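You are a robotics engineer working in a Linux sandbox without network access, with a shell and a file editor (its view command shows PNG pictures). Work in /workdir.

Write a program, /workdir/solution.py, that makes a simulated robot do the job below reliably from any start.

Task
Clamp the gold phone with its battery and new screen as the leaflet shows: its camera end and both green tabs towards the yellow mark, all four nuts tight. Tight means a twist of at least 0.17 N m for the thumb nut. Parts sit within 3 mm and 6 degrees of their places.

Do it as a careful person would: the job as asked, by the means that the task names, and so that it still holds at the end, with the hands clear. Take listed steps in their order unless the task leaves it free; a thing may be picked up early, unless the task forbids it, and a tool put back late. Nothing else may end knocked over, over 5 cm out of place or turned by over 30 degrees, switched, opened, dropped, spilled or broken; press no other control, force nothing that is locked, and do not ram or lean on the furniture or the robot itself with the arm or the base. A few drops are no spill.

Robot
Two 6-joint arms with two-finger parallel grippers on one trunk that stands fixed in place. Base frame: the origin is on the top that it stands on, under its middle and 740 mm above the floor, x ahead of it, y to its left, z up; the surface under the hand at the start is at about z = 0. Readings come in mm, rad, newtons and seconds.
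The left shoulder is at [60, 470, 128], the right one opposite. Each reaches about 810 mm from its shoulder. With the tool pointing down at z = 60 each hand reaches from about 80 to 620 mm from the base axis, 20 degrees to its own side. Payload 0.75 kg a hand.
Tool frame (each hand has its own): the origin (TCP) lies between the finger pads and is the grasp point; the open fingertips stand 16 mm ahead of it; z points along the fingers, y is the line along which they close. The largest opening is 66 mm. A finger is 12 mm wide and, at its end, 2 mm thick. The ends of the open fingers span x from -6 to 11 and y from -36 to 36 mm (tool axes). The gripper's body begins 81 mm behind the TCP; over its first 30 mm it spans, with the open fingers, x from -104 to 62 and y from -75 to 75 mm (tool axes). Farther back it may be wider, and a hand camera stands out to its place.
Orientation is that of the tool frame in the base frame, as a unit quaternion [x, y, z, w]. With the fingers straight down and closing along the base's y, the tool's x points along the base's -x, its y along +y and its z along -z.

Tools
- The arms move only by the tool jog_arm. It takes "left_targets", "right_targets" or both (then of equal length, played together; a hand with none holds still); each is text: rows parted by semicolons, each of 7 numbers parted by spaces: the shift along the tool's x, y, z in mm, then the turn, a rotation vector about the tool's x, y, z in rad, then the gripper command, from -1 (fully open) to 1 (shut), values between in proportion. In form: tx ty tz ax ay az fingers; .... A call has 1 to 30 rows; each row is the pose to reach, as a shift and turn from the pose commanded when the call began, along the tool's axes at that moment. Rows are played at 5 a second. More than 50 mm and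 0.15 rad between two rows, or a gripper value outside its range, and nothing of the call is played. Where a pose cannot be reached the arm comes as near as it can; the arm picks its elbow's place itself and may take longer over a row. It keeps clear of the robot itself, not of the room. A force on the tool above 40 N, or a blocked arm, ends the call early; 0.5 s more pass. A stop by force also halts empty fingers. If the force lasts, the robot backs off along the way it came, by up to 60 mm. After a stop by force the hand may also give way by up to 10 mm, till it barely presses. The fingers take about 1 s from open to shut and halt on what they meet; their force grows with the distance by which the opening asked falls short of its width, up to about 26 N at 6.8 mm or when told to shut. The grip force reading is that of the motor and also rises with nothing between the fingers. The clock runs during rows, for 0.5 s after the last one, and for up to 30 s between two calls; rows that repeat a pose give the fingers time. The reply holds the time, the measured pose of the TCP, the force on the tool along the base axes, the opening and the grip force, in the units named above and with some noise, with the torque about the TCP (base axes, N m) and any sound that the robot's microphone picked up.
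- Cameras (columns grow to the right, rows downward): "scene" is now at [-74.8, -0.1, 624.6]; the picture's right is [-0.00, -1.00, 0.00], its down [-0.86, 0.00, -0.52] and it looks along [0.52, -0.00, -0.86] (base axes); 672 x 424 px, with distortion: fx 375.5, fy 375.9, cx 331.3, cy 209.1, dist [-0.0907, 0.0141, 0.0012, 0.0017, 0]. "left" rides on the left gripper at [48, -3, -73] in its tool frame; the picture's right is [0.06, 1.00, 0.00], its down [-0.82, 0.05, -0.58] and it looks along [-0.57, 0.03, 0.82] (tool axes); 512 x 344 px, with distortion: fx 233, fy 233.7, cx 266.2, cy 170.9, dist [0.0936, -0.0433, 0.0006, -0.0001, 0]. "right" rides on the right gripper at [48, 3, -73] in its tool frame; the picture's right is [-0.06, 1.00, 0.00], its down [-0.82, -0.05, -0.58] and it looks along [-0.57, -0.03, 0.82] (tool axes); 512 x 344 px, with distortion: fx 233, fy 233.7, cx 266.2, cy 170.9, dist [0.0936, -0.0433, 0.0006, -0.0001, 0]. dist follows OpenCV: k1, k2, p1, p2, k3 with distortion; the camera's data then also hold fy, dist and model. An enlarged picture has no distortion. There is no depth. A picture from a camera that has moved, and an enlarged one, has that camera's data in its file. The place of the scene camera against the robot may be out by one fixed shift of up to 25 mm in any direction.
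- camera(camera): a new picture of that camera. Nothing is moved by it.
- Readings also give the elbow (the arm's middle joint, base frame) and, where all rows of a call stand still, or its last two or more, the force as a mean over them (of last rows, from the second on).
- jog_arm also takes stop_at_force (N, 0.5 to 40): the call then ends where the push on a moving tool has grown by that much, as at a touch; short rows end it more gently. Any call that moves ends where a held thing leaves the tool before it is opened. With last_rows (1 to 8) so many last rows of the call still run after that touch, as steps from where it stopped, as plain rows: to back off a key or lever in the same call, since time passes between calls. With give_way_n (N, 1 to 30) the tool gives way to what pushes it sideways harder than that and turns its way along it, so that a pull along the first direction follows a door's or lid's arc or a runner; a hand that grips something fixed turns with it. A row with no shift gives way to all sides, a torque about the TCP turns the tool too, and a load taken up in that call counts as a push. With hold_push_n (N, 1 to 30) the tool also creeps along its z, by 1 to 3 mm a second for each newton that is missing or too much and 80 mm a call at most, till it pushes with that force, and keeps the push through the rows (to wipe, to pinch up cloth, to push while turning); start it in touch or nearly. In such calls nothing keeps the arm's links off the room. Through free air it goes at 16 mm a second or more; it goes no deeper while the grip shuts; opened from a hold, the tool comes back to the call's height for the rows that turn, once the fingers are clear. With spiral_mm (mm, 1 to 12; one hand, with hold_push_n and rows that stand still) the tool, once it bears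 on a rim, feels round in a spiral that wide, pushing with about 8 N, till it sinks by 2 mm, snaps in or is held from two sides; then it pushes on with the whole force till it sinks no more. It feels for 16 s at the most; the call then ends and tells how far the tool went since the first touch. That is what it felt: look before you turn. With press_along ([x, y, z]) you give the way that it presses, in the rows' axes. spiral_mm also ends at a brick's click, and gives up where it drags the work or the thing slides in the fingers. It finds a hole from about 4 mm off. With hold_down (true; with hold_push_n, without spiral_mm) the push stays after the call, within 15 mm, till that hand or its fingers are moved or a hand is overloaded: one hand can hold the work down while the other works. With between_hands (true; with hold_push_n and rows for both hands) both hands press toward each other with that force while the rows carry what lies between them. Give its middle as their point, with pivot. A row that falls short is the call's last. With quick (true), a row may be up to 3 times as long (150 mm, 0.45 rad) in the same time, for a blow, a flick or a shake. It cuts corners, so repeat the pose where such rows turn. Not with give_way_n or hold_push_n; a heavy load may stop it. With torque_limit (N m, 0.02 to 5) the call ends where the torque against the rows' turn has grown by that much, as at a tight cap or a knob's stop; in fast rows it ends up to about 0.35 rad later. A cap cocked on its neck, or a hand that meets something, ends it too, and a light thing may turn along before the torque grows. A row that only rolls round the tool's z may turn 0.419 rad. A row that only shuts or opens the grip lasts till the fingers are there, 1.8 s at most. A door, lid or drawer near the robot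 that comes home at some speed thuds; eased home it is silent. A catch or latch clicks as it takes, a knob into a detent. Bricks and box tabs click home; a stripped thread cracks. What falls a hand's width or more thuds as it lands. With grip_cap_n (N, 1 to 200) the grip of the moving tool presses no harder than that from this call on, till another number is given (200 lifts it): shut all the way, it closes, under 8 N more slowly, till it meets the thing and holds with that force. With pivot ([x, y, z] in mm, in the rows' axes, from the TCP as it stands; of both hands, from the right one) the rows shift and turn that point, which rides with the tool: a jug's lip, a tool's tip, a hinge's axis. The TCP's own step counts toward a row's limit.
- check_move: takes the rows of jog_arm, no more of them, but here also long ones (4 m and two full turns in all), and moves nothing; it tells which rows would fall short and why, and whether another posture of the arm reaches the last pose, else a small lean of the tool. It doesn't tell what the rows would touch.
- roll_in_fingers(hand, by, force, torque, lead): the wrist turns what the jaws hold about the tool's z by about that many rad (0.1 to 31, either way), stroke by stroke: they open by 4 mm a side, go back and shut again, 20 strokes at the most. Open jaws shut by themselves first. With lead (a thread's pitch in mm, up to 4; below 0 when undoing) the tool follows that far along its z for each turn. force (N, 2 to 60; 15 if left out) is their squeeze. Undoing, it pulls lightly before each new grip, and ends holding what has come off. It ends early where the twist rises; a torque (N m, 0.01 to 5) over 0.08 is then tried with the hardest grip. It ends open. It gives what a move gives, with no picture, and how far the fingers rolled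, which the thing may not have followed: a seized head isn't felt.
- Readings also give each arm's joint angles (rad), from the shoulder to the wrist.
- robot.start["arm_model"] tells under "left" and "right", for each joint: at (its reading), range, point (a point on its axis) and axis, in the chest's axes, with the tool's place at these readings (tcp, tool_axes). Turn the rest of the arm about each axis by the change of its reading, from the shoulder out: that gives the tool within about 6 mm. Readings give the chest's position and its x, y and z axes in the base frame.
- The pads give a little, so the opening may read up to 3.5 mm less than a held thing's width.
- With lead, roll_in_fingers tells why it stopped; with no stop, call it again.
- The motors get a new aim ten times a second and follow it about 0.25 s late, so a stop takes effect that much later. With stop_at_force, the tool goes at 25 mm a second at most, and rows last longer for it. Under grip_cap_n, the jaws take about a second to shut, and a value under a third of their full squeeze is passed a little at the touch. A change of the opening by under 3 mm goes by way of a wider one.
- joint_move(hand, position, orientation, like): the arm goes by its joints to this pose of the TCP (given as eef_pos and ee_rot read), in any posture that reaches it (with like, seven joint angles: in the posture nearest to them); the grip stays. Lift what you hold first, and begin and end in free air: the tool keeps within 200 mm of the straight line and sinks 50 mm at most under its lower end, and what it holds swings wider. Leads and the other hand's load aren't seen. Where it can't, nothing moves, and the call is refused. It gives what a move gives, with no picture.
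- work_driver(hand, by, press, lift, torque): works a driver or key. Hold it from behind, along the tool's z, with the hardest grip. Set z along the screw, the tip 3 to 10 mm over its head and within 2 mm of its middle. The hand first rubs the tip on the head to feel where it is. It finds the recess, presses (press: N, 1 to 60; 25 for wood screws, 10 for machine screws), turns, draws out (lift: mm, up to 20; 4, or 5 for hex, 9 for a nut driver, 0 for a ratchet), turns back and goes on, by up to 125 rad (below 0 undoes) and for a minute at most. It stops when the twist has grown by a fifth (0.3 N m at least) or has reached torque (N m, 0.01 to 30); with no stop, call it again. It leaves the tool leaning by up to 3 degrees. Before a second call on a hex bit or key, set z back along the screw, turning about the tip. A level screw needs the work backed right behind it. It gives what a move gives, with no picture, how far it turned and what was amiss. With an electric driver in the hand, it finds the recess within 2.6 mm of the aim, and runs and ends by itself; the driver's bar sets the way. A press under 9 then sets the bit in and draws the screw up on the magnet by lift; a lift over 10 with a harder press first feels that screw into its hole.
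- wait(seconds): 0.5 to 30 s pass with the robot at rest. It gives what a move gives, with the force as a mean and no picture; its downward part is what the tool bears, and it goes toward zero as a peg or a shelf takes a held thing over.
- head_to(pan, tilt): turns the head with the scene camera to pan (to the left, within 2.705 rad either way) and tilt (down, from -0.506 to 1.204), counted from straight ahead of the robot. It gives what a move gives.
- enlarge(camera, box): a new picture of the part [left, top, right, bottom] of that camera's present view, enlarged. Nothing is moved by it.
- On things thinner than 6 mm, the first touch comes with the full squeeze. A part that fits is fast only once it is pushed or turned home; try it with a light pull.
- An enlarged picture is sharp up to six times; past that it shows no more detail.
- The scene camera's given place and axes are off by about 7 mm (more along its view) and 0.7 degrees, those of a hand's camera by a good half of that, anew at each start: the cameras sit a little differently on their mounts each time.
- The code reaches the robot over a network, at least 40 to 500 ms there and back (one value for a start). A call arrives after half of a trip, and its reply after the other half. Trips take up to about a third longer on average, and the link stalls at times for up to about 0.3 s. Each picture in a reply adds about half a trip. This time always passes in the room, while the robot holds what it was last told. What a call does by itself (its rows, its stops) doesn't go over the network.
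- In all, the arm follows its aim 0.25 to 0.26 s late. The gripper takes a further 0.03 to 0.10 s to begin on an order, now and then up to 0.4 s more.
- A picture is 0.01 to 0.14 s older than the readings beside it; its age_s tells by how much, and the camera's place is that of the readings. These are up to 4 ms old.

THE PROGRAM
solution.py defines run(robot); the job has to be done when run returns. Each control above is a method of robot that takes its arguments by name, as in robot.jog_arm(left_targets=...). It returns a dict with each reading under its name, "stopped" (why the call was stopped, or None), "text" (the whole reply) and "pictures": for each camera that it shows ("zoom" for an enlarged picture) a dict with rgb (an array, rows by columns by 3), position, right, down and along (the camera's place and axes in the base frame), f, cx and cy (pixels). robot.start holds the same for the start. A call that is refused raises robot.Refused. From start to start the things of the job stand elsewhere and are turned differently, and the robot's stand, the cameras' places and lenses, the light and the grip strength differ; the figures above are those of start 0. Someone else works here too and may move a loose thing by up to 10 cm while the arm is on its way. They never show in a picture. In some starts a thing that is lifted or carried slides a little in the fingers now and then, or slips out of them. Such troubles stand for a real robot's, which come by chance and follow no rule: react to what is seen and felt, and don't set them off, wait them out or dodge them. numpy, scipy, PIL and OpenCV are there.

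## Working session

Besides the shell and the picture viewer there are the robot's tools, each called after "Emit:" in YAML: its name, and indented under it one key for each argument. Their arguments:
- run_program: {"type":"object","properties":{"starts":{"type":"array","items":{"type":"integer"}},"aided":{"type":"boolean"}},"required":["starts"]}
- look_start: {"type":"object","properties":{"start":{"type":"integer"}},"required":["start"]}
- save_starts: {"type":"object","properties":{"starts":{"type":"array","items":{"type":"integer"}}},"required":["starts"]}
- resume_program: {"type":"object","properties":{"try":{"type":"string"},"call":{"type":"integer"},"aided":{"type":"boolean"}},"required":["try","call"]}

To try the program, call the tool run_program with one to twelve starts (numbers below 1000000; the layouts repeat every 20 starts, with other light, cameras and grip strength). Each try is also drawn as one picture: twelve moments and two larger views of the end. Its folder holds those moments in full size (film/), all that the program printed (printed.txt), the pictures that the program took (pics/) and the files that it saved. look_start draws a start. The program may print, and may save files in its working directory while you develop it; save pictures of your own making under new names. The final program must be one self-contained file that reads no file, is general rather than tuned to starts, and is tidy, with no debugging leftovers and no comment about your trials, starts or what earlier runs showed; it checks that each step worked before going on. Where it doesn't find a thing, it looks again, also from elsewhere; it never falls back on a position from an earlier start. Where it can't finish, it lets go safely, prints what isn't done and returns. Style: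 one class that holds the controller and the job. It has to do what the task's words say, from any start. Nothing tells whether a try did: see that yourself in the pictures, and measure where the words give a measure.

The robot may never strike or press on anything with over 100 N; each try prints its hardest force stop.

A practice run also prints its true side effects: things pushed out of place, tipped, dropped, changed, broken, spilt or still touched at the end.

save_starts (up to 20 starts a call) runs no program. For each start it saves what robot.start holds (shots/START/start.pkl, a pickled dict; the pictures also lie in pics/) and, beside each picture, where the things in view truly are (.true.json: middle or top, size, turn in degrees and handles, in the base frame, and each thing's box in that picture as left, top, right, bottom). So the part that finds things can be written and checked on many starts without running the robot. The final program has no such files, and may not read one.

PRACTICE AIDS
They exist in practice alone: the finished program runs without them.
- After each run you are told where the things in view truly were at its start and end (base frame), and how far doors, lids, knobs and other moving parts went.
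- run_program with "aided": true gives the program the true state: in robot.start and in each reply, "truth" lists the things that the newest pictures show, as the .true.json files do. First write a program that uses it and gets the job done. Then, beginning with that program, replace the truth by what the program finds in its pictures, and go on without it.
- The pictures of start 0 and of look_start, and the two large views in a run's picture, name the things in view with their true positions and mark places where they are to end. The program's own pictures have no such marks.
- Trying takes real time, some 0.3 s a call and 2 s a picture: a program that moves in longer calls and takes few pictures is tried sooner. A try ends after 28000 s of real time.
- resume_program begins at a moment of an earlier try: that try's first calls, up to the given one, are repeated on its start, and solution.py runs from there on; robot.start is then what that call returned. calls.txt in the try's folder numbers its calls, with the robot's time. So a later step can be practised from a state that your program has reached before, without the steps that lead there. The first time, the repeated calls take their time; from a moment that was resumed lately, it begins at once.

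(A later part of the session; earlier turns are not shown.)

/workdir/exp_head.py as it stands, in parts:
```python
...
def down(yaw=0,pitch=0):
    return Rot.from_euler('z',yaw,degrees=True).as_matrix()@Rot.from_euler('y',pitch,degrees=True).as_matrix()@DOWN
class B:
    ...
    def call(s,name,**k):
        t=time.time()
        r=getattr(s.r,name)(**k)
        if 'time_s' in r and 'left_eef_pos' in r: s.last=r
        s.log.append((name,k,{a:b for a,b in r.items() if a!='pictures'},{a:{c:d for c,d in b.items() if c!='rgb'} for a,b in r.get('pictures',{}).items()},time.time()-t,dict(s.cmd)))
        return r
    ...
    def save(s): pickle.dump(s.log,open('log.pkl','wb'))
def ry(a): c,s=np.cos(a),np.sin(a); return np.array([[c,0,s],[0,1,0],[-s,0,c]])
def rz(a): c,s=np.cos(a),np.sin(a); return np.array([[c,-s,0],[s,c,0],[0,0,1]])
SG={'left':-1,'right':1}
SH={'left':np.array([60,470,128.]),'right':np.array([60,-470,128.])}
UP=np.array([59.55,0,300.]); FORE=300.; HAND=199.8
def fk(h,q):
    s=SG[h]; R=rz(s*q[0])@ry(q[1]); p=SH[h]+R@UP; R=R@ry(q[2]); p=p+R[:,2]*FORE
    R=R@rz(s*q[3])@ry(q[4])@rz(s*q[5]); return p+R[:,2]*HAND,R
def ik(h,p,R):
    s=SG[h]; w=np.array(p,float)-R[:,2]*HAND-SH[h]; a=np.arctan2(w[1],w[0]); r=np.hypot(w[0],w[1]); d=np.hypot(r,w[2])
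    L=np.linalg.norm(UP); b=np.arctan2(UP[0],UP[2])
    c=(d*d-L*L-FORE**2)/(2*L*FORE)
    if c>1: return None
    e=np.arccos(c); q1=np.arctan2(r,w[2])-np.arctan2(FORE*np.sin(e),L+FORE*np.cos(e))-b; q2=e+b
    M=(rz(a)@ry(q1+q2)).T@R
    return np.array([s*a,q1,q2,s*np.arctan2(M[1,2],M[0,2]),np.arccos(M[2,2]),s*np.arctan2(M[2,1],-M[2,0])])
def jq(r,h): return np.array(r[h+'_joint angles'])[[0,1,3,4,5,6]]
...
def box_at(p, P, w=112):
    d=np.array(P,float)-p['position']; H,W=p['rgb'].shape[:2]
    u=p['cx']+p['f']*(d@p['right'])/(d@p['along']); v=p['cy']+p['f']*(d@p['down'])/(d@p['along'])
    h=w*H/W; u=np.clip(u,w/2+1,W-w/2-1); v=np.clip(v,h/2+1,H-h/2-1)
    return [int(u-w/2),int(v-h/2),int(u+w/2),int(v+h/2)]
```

View /workdir/tmp/a.png

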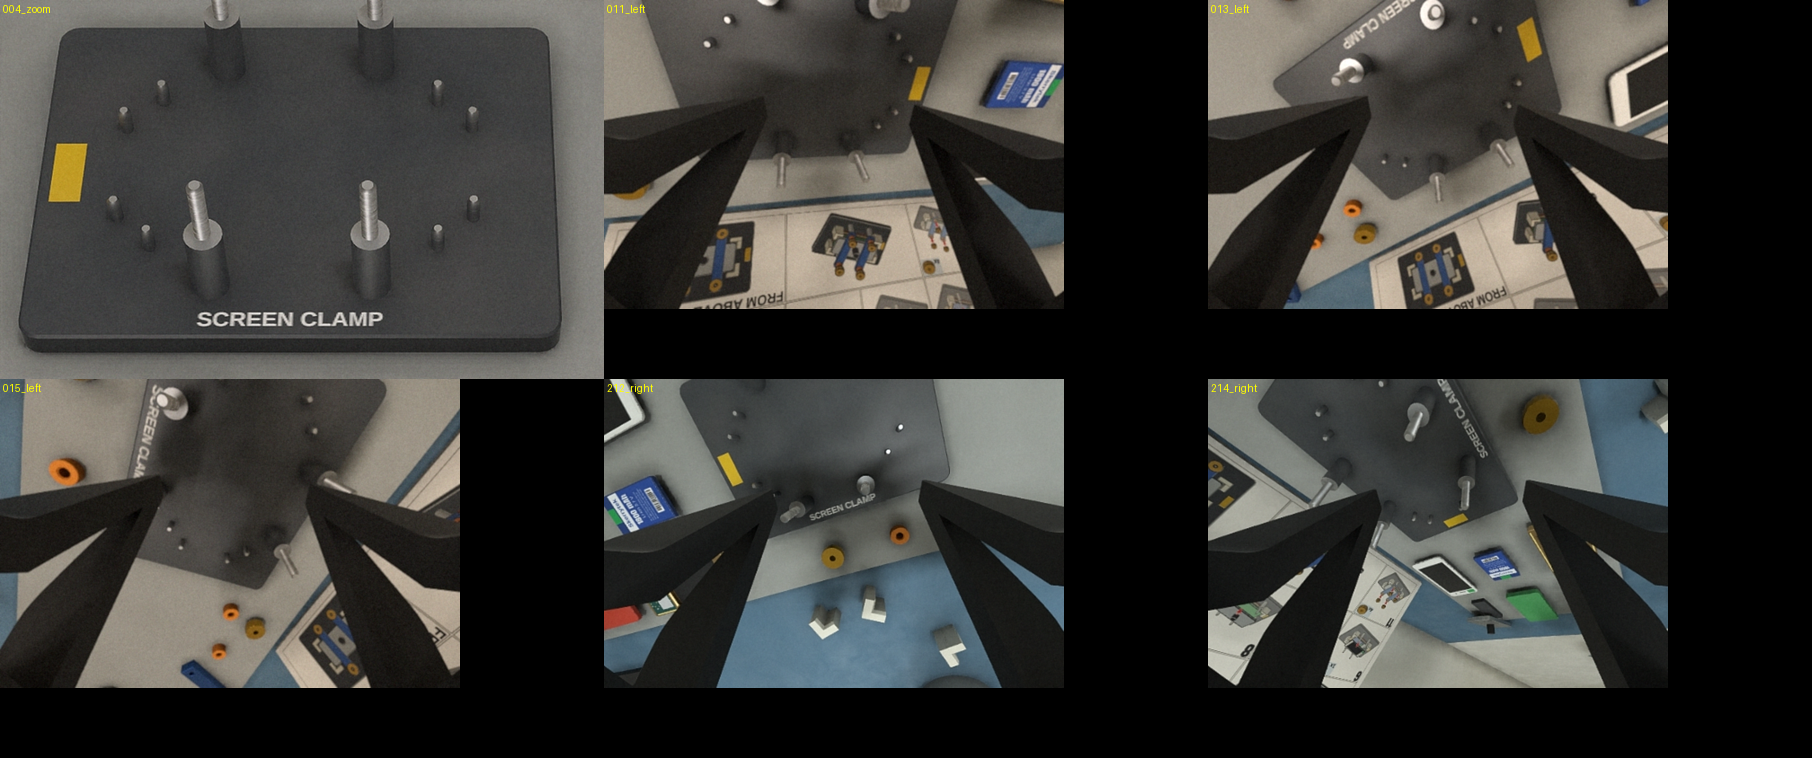

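```bash
cd /workdir && cat > vis0.py <<'E'
import cv2, numpy as np
from types import SimpleNamespace as NS
from scipy.spatial.transform import Rotation as Rot
def pose(p=(0,0,0),R=np.eye(3)):
    T=np.eye(4); T[:3,:3]=R; T[:3,3]=p; return T
def inv(T): return pose(-T[:3,:3].T@T[:3,3],T[:3,:3].T)
def ap(T,X): return np.asarray(X,float)@T[:3,:3].T+T[:3,3]
def twist(x): return pose(x[:3],Rot.from_rotvec(x[3:]).as_matrix())
def view(pic):
    R=Rot.from_matrix(np.array([pic['right'],pic['down'],pic['along']],float).T).as_matrix()
    return NS(rgb=pic['rgb'],img=cv2.GaussianBlur(pic['rgb'].astype(np.float32),(0,0),0.7),T=pose(pic['position'],R),f=np.array([pic['f'],pic.get('fy',pic['f'])]),c=np.array([pic['cx'],pic['cy']]),dist=np.array(pic.get('dist',np.zeros(5)),float))
def proj(v,X):
    z=np.maximum(X[...,2:],1.0); xy=X[...,:2]/z
    x,y=xy[...,0],xy[...,1]; r=np.minimum(x*x+y*y,2.2); k1,k2,p1,p2=v.dist[:4]
    g=1+k1*r+k2*r*r
    return np.stack([x*g+2*p1*x*y+p2*(r+2*x*x),y*g+p1*(r+2*y*y)+2*p2*x*y],-1)*v.f+v.c
def rrect(a,b,r,n=4,c=(0,0)):
    return np.array([(c[0]+sx*(a-r)+r*np.cos(t),c[1]+sy*(b-r)+r*np.sin(t)) for k,(sx,sy) in enumerate(((1,1),(-1,1),(-1,-1),(1,-1))) for t in ((k+np.linspace(0,1,n+1))*np.pi/2 if r else [0])])
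def circ(r,c=(0,0),n=20):
    t=np.arange(n)*2*np.pi/n; return np.c_[c[0]+r*np.cos(t),c[1]+r*np.sin(t)]
def rim(poly,z,up,step,pol=0):
    E=[]
    for a,b in zip(poly,np.roll(poly,-1,0)):
        L=np.linalg.norm(b-a); t=(b-a)/L; n=max(1,int(round(L/step)))
        for i in range(n): E.append([*(a+(b-a)*(i+.5)/n),z,*t,0,0,0,up,t[1],-t[0],0,pol])
    return E
def hull(poly,z0,z1):
    t=np.roll(poly,-1,0)-poly; n=np.c_[t[:,1],-t[:,0]]/np.linalg.norm(t,axis=1)[:,None]
    return np.vstack([np.c_[n,np.zeros(len(n)),(n*poly).sum(1)],[0,0,1,z1],[0,0,-1,-z0]])
def hidden(X,eye,solids,grow=-0.4):
    h=np.zeros(len(X),bool); D=eye-X
    for S in solids:
        a=X@S[:,:3].T-S[:,3]-grow; b=D@S[:,:3].T
        with np.errstate(all='ignore'): t=-a/b
        lo=np.where(b<0,t,0).max(1); hi=np.where(b>0,t,1).min(1)
        h|=(np.maximum(lo,0)<np.minimum(hi,1))&~((b==0)&(a>0)).any(1)
    return h
def samples(shape,eye):
    E=shape.edges; V=eye-E[:,:3]; V/=np.linalg.norm(V,axis=1)[:,None]
    f1=(V*E[:,6:9]).sum(1); f2=(V*E[:,9:12]).sum(1)
    E=E[(np.maximum(f1,f2)>0.1)]
    out=[E]
    for x,y,r,z0,z1,pol in shape.tubes:
        d=eye[:2]-(x,y); L=np.hypot(*d)
        if L<2*r: continue
        for s in(1,-1):
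            a=np.arctan2(d[1],d[0])+s*np.arccos(r/L); n=np.array([np.cos(a),np.sin(a)])
            out.append([[x+r*n[0],y+r*n[1],z,0,0,1,*n,0,*n,0,pol] for z in np.arange(z0+1.5,z1-1,2.5)])
    E=np.vstack(out)
    return E[~hidden(E[:,:3],eye,shape.solids)]
def grab(img,uv):
    return cv2.remap(img,uv[...,0].astype(np.float32),uv[...,1].astype(np.float32),cv2.INTER_LINEAR,borderMode=cv2.BORDER_REPLICATE)
def measure(v,M,E,reach,mask=None):
    X=ap(M,E[:,:3]); uv=proj(v,X); t=proj(v,ap(M,E[:,:3]+0.3*E[:,3:6]))-uv
    t/=np.linalg.norm(t,axis=1)[:,None]+1e-9; n=np.c_[t[:,1],-t[:,0]]
    o=proj(v,ap(M,E[:,:3]+0.3*(E[:,9:12]+0.0*E[:,6:9])))-uv
    n*=np.where((o*n).sum(1)<0,-1,1)[:,None]
    H,W=v.rgb.shape[:2]
    ok=(X[:,2]>20)&(uv[:,0]>3)&(uv[:,0]<W-4)&(uv[:,1]>3)&(uv[:,1]<H-4)
    if mask is not None: ok&=grab(mask,uv[None])[0]==0
    E,X,uv,t,n=E[ok],X[ok],uv[ok],t[ok],n[ok]
    s=np.arange(-reach-1.5,reach+1.6,0.5)
    pr=sum(grab(v.img,uv[:,None]+s[None,:,None]*n[:,None]+k*t[:,None]) for k in(-1,0,1))/3
    pr=np.sqrt(pr+8)
    d=pr[:,2:]-pr[:,:-2]; s=s[1:-1]
    g=np.linalg.norm(d,axis=2); pol=E[:,12:13]
    g=np.where(pol*d.sum(2)>0,0,g)
    pk=(g[:,1:-1]>=g[:,2:])&(g[:,1:-1]>g[:,:-2])
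    sc=np.where(pk,np.minimum(g[:,1:-1],1.5)*np.exp(-0.5*(s[1:-1]/reach)**2*1.5),0)
    i=sc.argmax(1)+1; k=np.arange(len(i)); a,b,c=g[k,i-1],g[k,i],g[k,i+1]
    off=s[i]+0.25*(a-c)/np.minimum(a-2*b+c,-1e-6)
    w=np.clip((b-0.15)/0.5,0,1)*(sc.max(1)>0)
    return E,uv,n,off,w
def fit(v,shape,M,reaches=(6,4,2.5,2,1.5),mask=None,sig=(10,10,10,.1,.1,.1)):
    M0=M
    for reach in reaches:
        E,uv,n,off,w=measure(v,M,samples(shape,inv(M)[:3,3]),reach,mask)
        tgt=uv+off[:,None]*n
        for it in range(4):
            u=proj(v,ap(M,E[:,:3])); r=((tgt-u)*n).sum(1)
            J=np.stack([((proj(v,ap(M@twist(e*1e-3),E[:,:3]))-u)*n).sum(1)*1e3 for e in np.eye(6)],1)
            W=w/(1+(r/(reach*0.3))**2)**2
            D=inv(M)@M0; x0=np.r_[D[:3,3],Rot.from_matrix(D[:3,:3]).as_rotvec()]; P=np.diag(1/np.square(sig))
            A=(J.T*W)@J+P; x=np.linalg.solve(A,(J.T*W)@r+P@x0); M=M@twist(x)
    return NS(M=M,A=A,n=len(E),good=float((w*(abs(r)<0.8)).sum()/max(len(E),1)),rms=float(np.sqrt((W*r*r).sum()/W.sum())),E=E,uv=u,r=r,w=w,nrm=n,tgt=tgt,W=W)
def draw(v,f,s=2,extra=None):
    im=cv2.resize(v.rgb,None,fx=s,fy=s,interpolation=cv2.INTER_CUBIC)
    for p,r,w in zip(f.uv,f.r,f.w): cv2.circle(im,tuple(int(round(x)) for x in (p+.5)*s-.5),1,(0,255,0) if abs(r)<.8 and w>.3 else (255,0,0),-1)
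    return im
def clamp(g):
    E=[];tubes=[];S=[]
    pl=rrect(g['a'],g['b'],g['r']); E+=rim(pl,g['zt'],1,4,-1)+rim(pl,-10,-1,4,-1); S.append(hull(pl,-10,g['zt']))
    E+=rim(rrect(g['ma'],g['mb'],0,c=(0,g['my'])),0.2,1,2,1)
    for sx in(1,-1):
        for sy in(1,-1):
            c=(sx*g['sx'],sy*g['sy'])
            E+=rim(circ(g['cr'],c,14),g['cz'],1,9,0)+rim(circ(g['tr'],c,8),g['sz'],1,9,0)
            tubes+=[(*c,g['sr'],g['cz'],g['sz']-1,0),(*c,g['cr'],0,g['cz'],0)]
            S+=[hull(circ(g['cr'],c,10),0,g['cz']),hull(circ(g['sr'],c,8),0,g['sz']-1)]
            for c in((sx*g['p1x'],sy*g['p1y']),(sx*g['p2x'],sy*g['p2y'])):
                E+=rim(circ(g['pr'],c,8),g['pz'],1,9,1)
    return NS(edges=np.array(E),tubes=tubes,solids=S)
G0=dict(a=75,b=100,r=8,zt=-0.5,ma=14.5,mb=6,my=91,sx=53,sy=30,cr=7,cz=32,sr=3,tr=2.2,sz=62,p1x=36,p1y=55.5,p2x=22,p2y=69.5,pr=1.5,pz=12)
def load(f):
    import json; from PIL import Image
    p=json.load(open(f[:-4]+'.json')); p['rgb']=np.array(Image.open(f).convert('RGB')); return view(p)
E
cat > tmp/t.py <<'E'
import sys; sys.path.insert(0,'.')
from vis0 import *
from PIL import Image
np.set_printoptions(precision=2,suppress=True)
v=load('runs/006_start5/pics/004_zoom.png')
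sh=clamp(G0)
M=inv(v.T)@pose([383,58,18])
f=fit(v,sh,M,(20,12,8,4,3,2),sig=(30,30,30,.01,.01,.01))
W=v.T@f.M
print(W[:3,3],Rot.from_matrix(W[:3,:3]).as_rotvec(True),f.n,f.good,f.rms)
Image.fromarray(draw(v,f)).save('tmp/a.png')
E
python3 tmp/t.py
```

```text
[374.54  56.18  31.02] [0.15 0.94 0.14] 541 0.49083974957466125 0.2677802984481576
```

View /workdir/tmp/a.png

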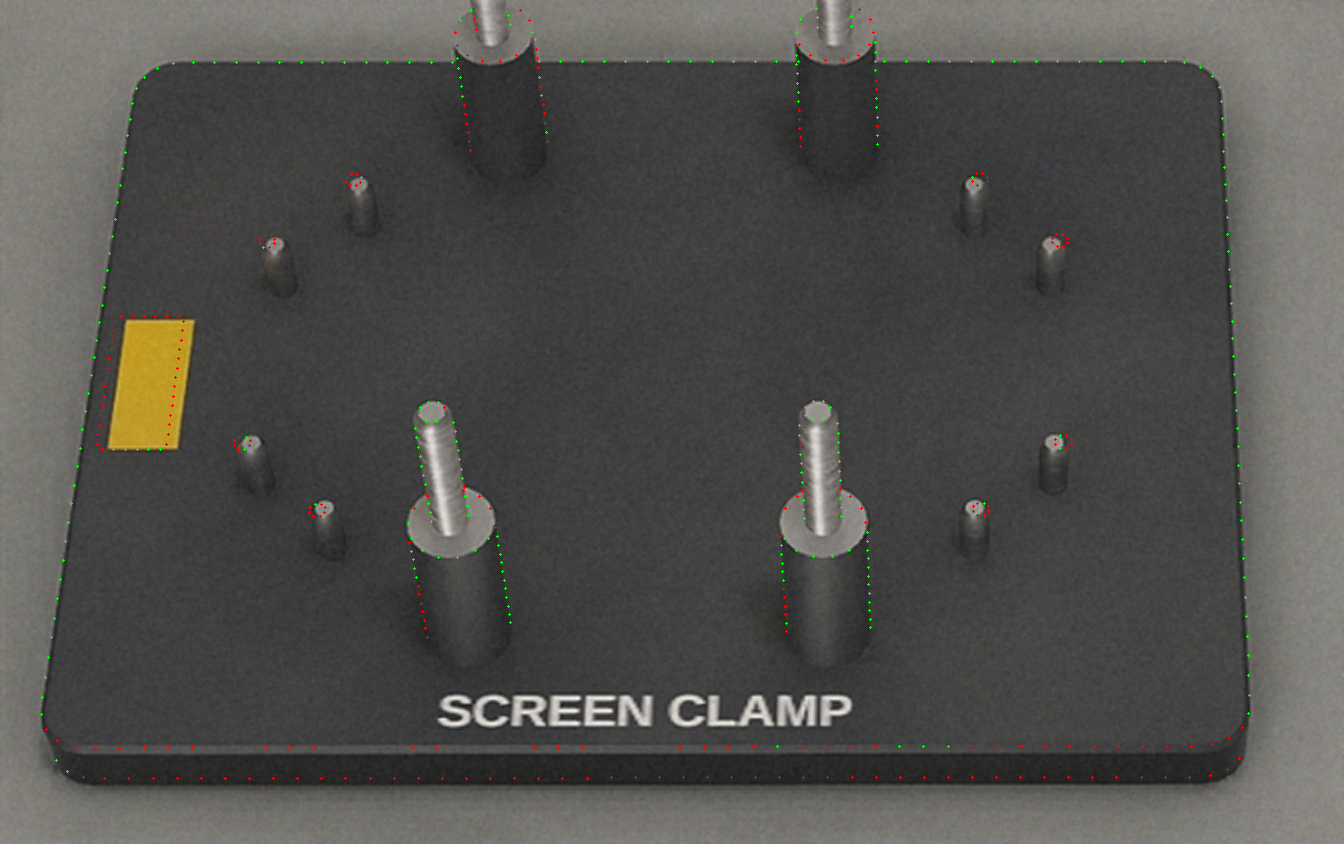

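```bash
cd /workdir && cat >> vis0.py <<'E'
def search(v,shape,M,cands,blur,mask=None,top=1):
    E=samples(shape,inv(M)[:3,3]); E=E[::max(1,len(E)//200)]
    im=cv2.GaussianBlur(np.sqrt(v.img+8),(0,0),blur)
    gx=cv2.Sobel(im,-1,1,0)*(blur/8); gy=cv2.Sobel(im,-1,0,1)*(blur/8)
    if mask is not None: gx[mask>0]=0; gy[mask>0]=0
    gx[[0,-1]]=0; gy[[0,-1]]=0; gx[:,[0,-1]]=0; gy[:,[0,-1]]=0
    C=np.array(cands)
    P=lambda X: proj(v,np.einsum('kij,nj->kni',C[:,:3,:3],X)+C[:,None,:3,3])
    uv=P(E[:,:3]); t=P(E[:,:3]+0.3*E[:,3:6])-uv; o=P(E[:,:3]+0.3*E[:,9:12])-uv
    n=np.stack([t[...,1],-t[...,0]],-1); n/=np.linalg.norm(n,axis=-1)[...,None]+1e-9; n*=np.where((n*o).sum(-1)<0,-1,1)[...,None]
    d=grab(gx,uv)*n[...,:1]+grab(gy,uv)*n[...,1:]
    g=np.linalg.norm(d,axis=-1); g=np.where(E[:,12]*d.sum(-1)>0,0,g)
    s=np.tanh(g/1.2).mean(1)
    return [cands[i] for i in np.argsort(-s)[:top]]
E
cat > tmp/pnp.py <<'E'
import sys; sys.path.insert(0,'.')
from vis0 import *
import glob,pickle,itertools
from PIL import Image
np.set_printoptions(precision=2,suppress=True,linewidth=200)
G=dict(G0,p1y=54.5,p2y=68.5,p1x=35.5,p2x=21.5,my=89,zt=-1,a=75,b=100)
sh=clamp(G); out=[]
for h in('left','right'):
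    fs=sorted(glob.glob(f'runs/006_start5/pics/*_{h}.png'))[1:]
    vs=[load(f) for f in fs]
    mx=np.percentile([v.img.mean(2) for v in vs],85,axis=0)
    mask=cv2.dilate((mx<55).astype(np.uint8),np.ones((7,7)))
    ims=[]
    for f,v in zip(fs,vs):
        M=inv(v.T)@pose([372,53,18])
        c=[twist(np.r_[0,0,0,np.radians(a)])@M for a in itertools.product(np.arange(-7,7.1,1),np.arange(-7,7.1,1),np.arange(-6,6.1,2))]
        best=max((fit(v,sh,m,(8,6,4,3,2,1.5),mask) for m in search(v,sh,M,c,2.5,mask,4)),key=lambda f:f.good*f.n)
        D=inv(v.T)@pose([372,53,18])@inv(best.M)
        print(h,f[-13:-4],D[:3,3],Rot.from_matrix(D[:3,:3]).as_rotvec(True),best.n,round(best.good,2),round(best.rms,2))
        out.append((f,h,best.M,mask,best.good)); ims.append(draw(v,best,1))
    Image.fromarray(np.vstack([np.hstack(ims[i:i+3]) for i in (0,3)])).save(f'tmp/{h}.png')
pickle.dump(out,open('tmp/pnp.pkl','wb'))
E
time python3 tmp/pnp.py
```

```text
left /011_left [-1.94 -6.53  4.1 ] [-4.78 -0.16  1.45] 327 0.62 0.23
left /013_left [-5.93 -3.46  7.07] [-3.64  2.09  3.46] 428 0.65 0.25
left /015_left [-6.62  3.3   0.86] [-0.55  2.85  3.88] 324 0.39 0.21
left /018_left [ 7.11 11.05  5.83] [ 2.9  -0.93  3.96] 456 0.7 0.25
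left /021_left [-2.77  2.57  7.53] [0.55 1.66 5.06] 476 0.7 0.25
left /024_left [ 8.12 -5.04  0.99] [-2.53 -4.61  0.13] 390 0.7 0.23
left /026_left [ 0.05 -4.19  3.05] [-4.11 -1.48  3.54] 364 0.62 0.25
left /029_left [ 4.97 10.91  6.73] [3.54 0.18 2.24] 305 0.82 0.21
left /031_left [-4.91 -1.65  6.07] [-3.08  1.32  4.22] 269 0.55 0.27
left /034_left [ 9.29 -4.56  0.74] [-1.92 -4.16 -0.88] 385 0.66 0.24
left /037_left [ 2.14 -3.55  1.48] [-2.98 -3.43  2.63] 465 0.55 0.22
left /040_left [-1.77  9.64  6.13] [1.34 2.07 4.15] 428 0.63 0.25
left /043_left [-0.93 -5.89  0.82] [-4.63 -1.76  1.99] 375 0.68 0.23
left /045_left [ 9.72 -3.84  4.84] [-2.08 -4.65  0.55] 340 0.64 0.23
left /048_left [ 8.32 -7.11  6.9 ] [-4.05 -3.34  2.4 ] 336 0.76 0.25
left /050_left [ 9.62 -4.37  7.51] [-2.8  -4.68  0.93] 233 0.78 0.25
left /053_left [ 0.67 -6.33  6.2 ] [-4.49 -0.89  2.56] 287 0.63 0.24
left /055_left [ 2.98 -7.41  4.44] [-4.44 -2.32  2.15] 411 0.67 0.24
left /058_left [-1.58  3.57  5.17] [-0.81  1.21  4.81] 344 0.56 0.23
left /060_left [ 0.72 11.57  7.31] [2.92 1.63 3.28] 311 0.6 0.25
left /062_left [ 5.04  5.89 -2.22] [2.65 0.51 3.16] 290 0.41 0.21
left /065_left [ 5.66 14.82  0.75] [1.51 0.33 3.88] 265 0.33 0.3
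right 212_right [-1.8   6.03  5.14] [-1.39 -2.69  0.33] 307 0.83 0.23
right 214_right [6.28 2.26 2.66] [-2.18 -0.03  2.42] 452 0.7 0.23
right 216_right [6.5  2.18 3.13] [-2.43 -0.53  2.24] 499 0.75 0.23
right 219_right [-2.5   1.08  1.14] [-0.19 -3.18  0.16] 382 0.79 0.23
right 221_right [2.52 1.17 2.22] [-2.53  0.41  1.71] 419 0.68 0.23
right 223_right [-0.85  3.37  3.55] [-2.37 -1.31  0.12] 419 0.72 0.24
right 226_right [ 0.   -2.74 -2.84] [0.98 0.39 2.15] 277 0.61 0.21
right 228_right [-0.79  1.58 -1.78] [ 2.32 -0.31  1.36] 397 0.68 0.27
right 230_right [-3.   -2.11 -3.08] [1.31 0.3  2.11] 337 0.67 0.23
right 232_right [ 1.94 -2.31 -3.02] [0.63 0.36 2.78] 419 0.67 0.22
right 234_right [1.21 4.72 4.77] [-2.33 -2.41  0.77] 487 0.7 0.23
right 237_right [-3.35  1.25  4.11] [-2.25 -2.12  0.44] 503 0.59 0.25
right 239_right [1.78 2.21 3.51] [-3.01 -1.09  1.3 ] 479 0.75 0.22
right 241_right [ 0.16 -2.3  -3.09] [ 1.34 -0.39  1.93] 303 0.56 0.24
right 243_right [-5.08 -0.39 -1.51] [ 1.71 -1.04  1.22] 301 0.74 0.21
right 245_right [-4.07  0.47 -1.46] [ 2.14 -0.62  1.59] 334 0.66 0.26
right 248_right [6.75 2.25 3.69] [-2.26 -0.47  2.55] 461 0.68 0.24
right 250_right [1.57 5.41 5.1 ] [-2.26 -2.45  0.84] 440 0.7 0.24
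right 252_right [0.68 4.06 3.61] [-2.43 -2.1   1.16] 410 0.69 0.23
right 254_right [ 0.29  2.   -0.35] [2.21 0.21 2.47] 350 0.58 0.26
right 257_right [3.97 6.3  4.24] [-2.26 -0.82  2.07] 448 0.67 0.24
right 259_right [7.85 1.47 1.4 ] [-1.68 -0.06  2.67] 516 0.72 0.22
real	0m21.197s
user	0m21.101s
sys	0m0.374s
```

```bash
cd /workdir && cat > tmp/geo.py <<'E'
import sys; sys.path.insert(0,'.')
from vis0 import *
import pickle
from scipy.spatial import cKDTree
from PIL import Image
np.set_printoptions(precision=2,suppress=True,linewidth=200)
G=dict(G0,p1y=54.5,p2y=68.5,p1x=35.5,p2x=21.5,my=89,zt=-1,a=75,b=100)
D=[[load(f),M,mask,f,h] for f,h,M,mask,g in pickle.load(open('tmp/pnp.pkl','rb')) if g>0.5]
for f in('runs/006_start5/pics/004_zoom.png','runs/006_start5/pics/003_zoom.png','runs/003_start5/pics/008_zoom.png'):
    v=load(f); D.append([v,fit(v,clamp(G),inv(v.T)@pose([383,58,18]),(20,12,8,4,3,2),sig=(30,30,30,.01,.01,.01)).M,None,f,'s'])
keys=[k for k in G if k not in('b',)]
for it in range(5):
    sh=clamp(G); shp=[clamp(dict(G,**{k:G[k]+1e-3})) for k in keys]
    A=np.eye(len(keys))*0.1; B=np.zeros(len(keys))
    for d in D:
        v=d[0]; f=fit(v,sh,d[1],(3,2.5) if it<3 else (2,),d[2],sig=(100,)*3+(1,)*3); d[1]=f.M; eye=inv(f.M)[:3,3]
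        Jg=[]
        for s in shp:
            E2=samples(s,eye); dd,i=cKDTree(E2[:,:6]).query(f.E[:,:6])
            Jg.append(np.where(dd<.01,((proj(v,ap(f.M,E2[i,:3]))-proj(v,ap(f.M,f.E[:,:3])))*f.nrm).sum(1)*1e3,0))
        Jg=np.array(Jg).T; Jg[abs(Jg)>30]=0
        J=np.stack([((proj(v,ap(f.M@twist(e*1e-4),f.E[:,:3]))-proj(v,ap(f.M,f.E[:,:3])))*f.nrm).sum(1)*1e4 for e in np.eye(6)],1)
        W=f.W; Jg=Jg-J@np.linalg.solve((J.T*W)@J,(J.T*W)@Jg)
        A+=(Jg.T*W)@Jg; B+=(Jg.T*W)@f.r
    x=np.linalg.solve(A,B)
    for k,dx in zip(keys,x): G[k]+=dx
print({k:round(float(v),2) for k,v in G.items()})
pickle.dump((G,[(d[3],d[4],d[1]) for d in D]),open('tmp/geo.pkl','wb'))
sh=clamp(G)
Image.fromarray(np.hstack([draw(d[0],fit(d[0],sh,d[1],(2,),d[2]),2)[:600] for d in (D[1],D[22])])).save('tmp/a.png')
E
time python3 tmp/geo.py
```

```text
{'a': 75.13, 'b': 100.0, 'r': 8.13, 'zt': -0.81, 'ma': 14.35, 'mb': 6.26, 'my': 89.17, 'sx': 52.06, 'sy': 29.99, 'cr': 7.13, 'cz': 33.01, 'sr': 3.0, 'tr': 2.18, 'sz': 63.22, 'p1x': 34.93, 'p1y': 54.38, 'p2x': 21.4, 'p2y': 67.9, 'pr': 1.75, 'pz': 12.35}
real	0m12.070s
user	0m12.153s
sys	0m0.112s
```

View /workdir/tmp/a.png

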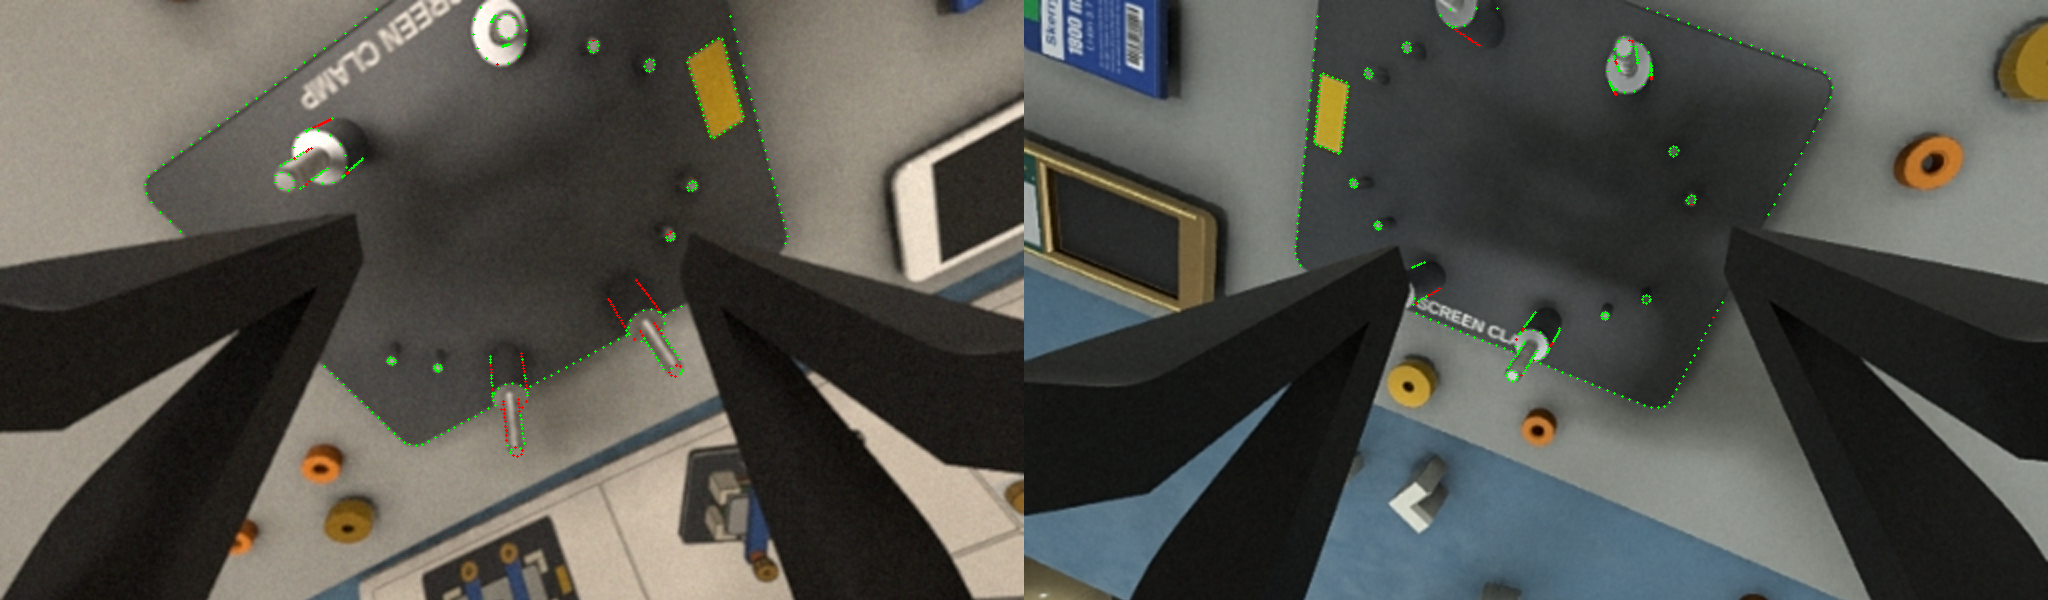

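```bash
cd /workdir && cat > tmp/cal.py <<'E'
import sys; sys.path.insert(0,'.')
from vis0 import *
exec(open('exp_head.py').read())
from scipy.optimize import least_squares
G,D=pickle.load(open('tmp/geo.pkl','rb'))
L=pickle.load(open('runs/006_start5/log.pkl','rb'))
sh=clamp(G)
obs={'left':[],'right':[]}
for f,h,M in D:
    if h=='s': continue
    v=load(f)
    i=min((i for i,l in enumerate(L) if h in l[3]),key=lambda i:np.linalg.norm(L[i][3][h]['position']-v.T[:3,3]))
    r=L[i-1][2]; Tt=pose(r[h+'_eef_pos'],Rot.from_quat(r[h+'_ee_rot']).as_matrix())
    qc=ik(h,*L[i-1][5][h]); qp=ik(h,*L[i-2][5][h])
    ft=fit(v,sh,M,(2,),[m for ff,hh,_,m,_ in pickle.load(open('tmp/pnp.pkl','rb')) if hh==h][0],sig=(100,)*3+(1,)*3)
    obs[h].append(NS(Tt=Tt,Tc=v.T,M=ft.M,A=ft.A,qc=qc,qp=qp,jq=jq(r,h)))
def grav(h,q):
    s=SG[h]; R1=rz(s*q[0])@ry(q[1]); e=SH[h]+R1@UP; R2=R1@ry(q[2]); w=e+R2[:,2]*FORE; R3=R2@rz(s*q[3]); R4=R3@ry(q[4]); R5=R4@rz(s*q[5])
    ms=[(0.8,SH[h]+R1@UP*0.7,1),(0.8,e+R2[:,2]*130,2),(0.9,w+R5@[-10,0,90],5)]
    ax=[(SH[h],np.array([0,0,s])),(SH[h],R1[:,1]),(e,R1[:,1]),(w,R2[:,2]*s),(w,R3[:,1]),(w,R4[:,2]*s)]
    return np.array([sum(a@np.cross(p-o,[0,0,-9.81e-3*m]) for m,p,k in ms if k>=j) for j,(o,a) in enumerate(ax)])
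for h in obs:
    O=obs[h]; X=np.array([inv(o.Tt)@o.Tc for o in O]); X0=pose(X[:,:3,3].mean(0),Rot.from_matrix(X[:,:3,:3]).mean().as_matrix())
    print(h,'mount',X0[:3,3],X[:,:3,3].std(0),Rot.from_matrix(X0[:3,:3]).as_rotvec().tolist())
    for o in O:
        T=o.Tc@inv(X0); o.q=ik(h,o.Tt[:3,3],T[:3,:3]); o.tau=grav(h,o.q)
    for name,use in(('off',()),('off+comp',('c',)),('off+comp+dir',('c','d')),('off+comp+sign',('c','s')),('off+comp+dir+sign',('c','d','s'))):
        def res(x,raw=False):
            out=[]
            for o in O:
                dq=x[:6].copy()
                if 'c' in use: dq+=x[6:12]*o.tau
                if 'd' in use: dq+=x[12:18]*np.sign(o.qc-o.qp)
                if 's' in use: dq+=x[18:24]*np.tanh(o.tau/0.05)
                Tc=pose(*fk(h,o.q+dq))@twist(x[24:30])@X0
                E=inv(o.M)@inv(Tc)@pose([372+x[30],53+x[31],18+x[32]],rz(x[33])); e=np.r_[E[:3,3],Rot.from_matrix(E[:3,:3]).as_rotvec()]
                out.append(e if raw else e/[.4,.4,.4,.004,.004,.004])
            if raw: return np.array(out)
            return np.r_[np.ravel(out),x[:6]/.05,x[6:12]/.03,x[12:24]/.02,x[24:27]/4,x[27:30]/.008,x[30:33]/[5,5,1],x[33]/.002]
        x=least_squares(res,np.zeros(34),x_scale='jac').x; e=res(x,True)
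        print(name,'rms',e[:,:3].std(0),np.degrees(e[:,3:].std(0)),'\n   off',x[:6]*1e3,'comp',x[6:12]*1e3,'dir',x[12:18]*1e3,'sign',x[18:24]*1e3,'\n   mount',x[24:27],np.degrees(x[27:30]),'clamp',x[30:33])
    print('tau',np.array([o.tau for o in O]).mean(0),np.array([o.tau for o in O]).std(0))
E
time python3 tmp/cal.py
```

```text
left mount [ 47.55  -2.78 -73.05] [0.31 0.29 0.16] [-0.4893179155393868, -0.4608855603311336, 1.4594387093995944]
off rms [0.18 0.3  0.3 ] [0.08 0.06 0.07] 
   off [ 18.5    8.06  -0.29 -66.23 -27.56 -16.77] comp [-0.  0. -0. -0. -0.  0.] dir [-0. -0.  0.  0. -0.  0.] sign [-0. -0. -0. -0. -0. -0.] 
   mount [-4.66  2.13 -0.75] [-0.11 -0.18  0.02] clamp [5.84 0.91 0.77]
off+comp rms [0.17 0.29 0.3 ] [0.08 0.06 0.07] 
   off [ 18.87   4.73 -10.81 -66.37 -27.05 -16.44] comp [-0.    0.29  3.    1.68  0.96 -0.9 ] dir [ 0. -0.  0.  0. -0.  0.] sign [ 0. -0. -0.  0. -0. -0.] 
   mount [-4.71  2.14 -0.32] [-0.11 -0.19  0.02] clamp [5.65 0.99 0.71]
off+comp+dir rms [0.19 0.28 0.28] [0.08 0.06 0.08] 
   off [ 19.37   5.06 -10.86 -66.82 -27.24 -15.97] comp [ 0.    0.26  3.07  1.57  0.48 -0.09] dir [-0.35 -0.27 -0.42 -0.46 -0.35 -0.28] sign [-0. -0. -0. -0.  0.  0.] 
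   mount [-4.72  2.17 -0.42] [-0.09 -0.19  0.02] clamp [5.55 0.94 0.7 ]
off+comp+sign rms [0.18 0.27 0.29] [0.08 0.06 0.07] 
   off [ 18.31   3.92 -12.76 -66.32 -27.64 -16.98] comp [ 0.    0.32  4.18  3.97 10.54 -0.05] dir [-0. -0. -0. -0.  0.  0.] sign [-0.    0.63 -2.04 -0.49 -1.36 -0.87] 
   mount [-4.72  2.16 -0.42] [-0.12 -0.19  0.02] clamp [5.92 1.15 0.67]
off+comp+dir+sign rms [0.2  0.25 0.28] [0.07 0.06 0.07] 
   off [ 18.72   3.35 -13.8  -66.89 -27.8  -16.57] comp [ 0.    0.33  4.74  5.17 13.75 -0.03] dir [-0.22 -0.32 -0.59 -0.22 -0.63 -0.18] sign [ 0.    0.54 -2.21 -0.51 -1.93 -0.62] 
   mount [-4.75  2.18 -0.35] [-0.1  -0.19  0.02] clamp [5.81 1.26 0.66]
tau [0.   8.02 3.67 0.07 0.05 0.  ] [0.   0.83 0.08 0.1  0.09 0.01]
right mount [ 47.82   2.74 -73.68] [0.32 0.3  0.26] [-0.4689972698423357, -0.4982419312116711, 1.5743004274652808]
off rms [0.26 0.24 0.29] [0.09 0.07 0.05] 
   off [ -2.75   0.89 -10.57  23.08 -22.24  21.46] comp [ 0.  0.  0. -0. -0.  0.] dir [-0. -0. -0. -0. -0. -0.] sign [-0.  0. -0.  0.  0. -0.] 
   mount [-2.82 -1.56  1.48] [-0.06 -0.4   0.03] clamp [3.73 0.83 1.1 ]
off+comp rms [0.27 0.21 0.28] [0.09 0.07 0.04] 
   off [ -2.72   3.11  -0.62  23.12 -22.45  21.45] comp [ 0.   -0.11 -3.32  0.39  9.31  0.51] dir [ 0. -0. -0. -0.  0.  0.] sign [ 0. -0. -0. -0.  0.  0.] 
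   mount [-2.87 -1.56  1.82] [-0.07 -0.41  0.03] clamp [3.9  1.17 0.92]
off+comp+dir rms [0.26 0.19 0.29] [0.09 0.08 0.04] 
   off [ -2.64   2.31   2.91  23.08 -22.51  21.52] comp [-0.   -0.1  -4.08  1.1  10.2   1.25] dir [ 0.22 -0.03 -0.12  0.32 -0.09 -0.11] sign [ 0. -0. -0.  0.  0.  0.] 
   mount [-2.88 -1.55  2.01] [-0.07 -0.41  0.03] clamp [3.81 1.11 0.93]
off+comp+sign rms [0.27 0.2  0.29] [0.09 0.08 0.04] 
   off [ -2.67   2.94  -0.63  23.17 -25.69  21.51] comp [ 0.   -0.13 -3.3   2.16  8.16  0.01] dir [ 0.  0. -0.  0.  0. -0.] sign [ 0.    0.47 -0.1  -0.5   3.4  -0.02] 
   mount [-2.85 -1.55  1.75] [-0.07 -0.41  0.03] clamp [3.87 1.21 0.92]
off+comp+dir+sign rms [0.26 0.18 0.29] [0.09 0.08 0.05] 
   off [ -2.57   2.09   2.24  23.14 -25.87  21.6 ] comp [-0.   -0.11 -3.96  3.13  8.82 -0.01] dir [ 0.23 -0.04 -0.15  0.26 -0.13 -0.17] sign [-0.    0.33  0.36 -0.61  3.48  0.1 ] 
   mount [-2.86 -1.53  1.95] [-0.07 -0.41  0.03] clamp [3.77 1.14 0.92]
tau [ 0.    8.68  3.81  0.02  0.17 -0.  ] [0.   0.72 0.07 0.17 0.09 0.02]
real	0m9.326s
user	0m9.435s
sys	0m0.052s
```

```bash
cd /workdir && cat exp_head.py > solution.py; cat >> solution.py <<'E'
import cv2
def run(robot):
    b=B(robot)
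    Q={h:(ik(h,*b.cmd[h]),ik(h,[330,-SG[h]*480,260],down(0))) for h in b.cmd}
    m=14; a={}
    for h,(q0,q1) in Q.items():
        p0,R0=b.cmd[h]; rows=[]
        for i in range(1,m+1):
            p,R=fk(h,q0+(q1-q0)*i/m); rows.append(np.r_[R0.T@(p-p0),Rot.from_matrix(R0.T@R).as_rotvec(),-1])
        b.cmd[h]=(p,R); a[h+'_targets']=';'.join(' '.join('%.5f'%v for v in r) for r in rows)
    b.call('jog_arm',**a)
    b.call('head_to',pan=0.0,tilt=0.95)
    r=b.call('camera',camera='scene'); p=r['pictures']['scene']
    T=r.get('truth')
    things=T['things'] if isinstance(T,dict) else T
    c=[t for t in things if t['name']=='blue battery'][0]['centre']
    b.call('enlarge',camera='scene',box=box_at(p,[c[0]+5,c[1]-201,30],150))
    b.call('enlarge',camera='scene',box=box_at(p,[c[0]+40,c[1]+100,20],250))
    for P in ([470,-220,0],[200,-250,0],[200,50,0]):
        b.call('enlarge',camera='scene',box=box_at(p,P,280))
    for t in things:
        if t['tilt']>20 or t['name']=='pressure plate': b.call('enlarge',camera='scene',box=box_at(p,t['centre'],112))
    b.save()
E
```

```text
(no output)
```

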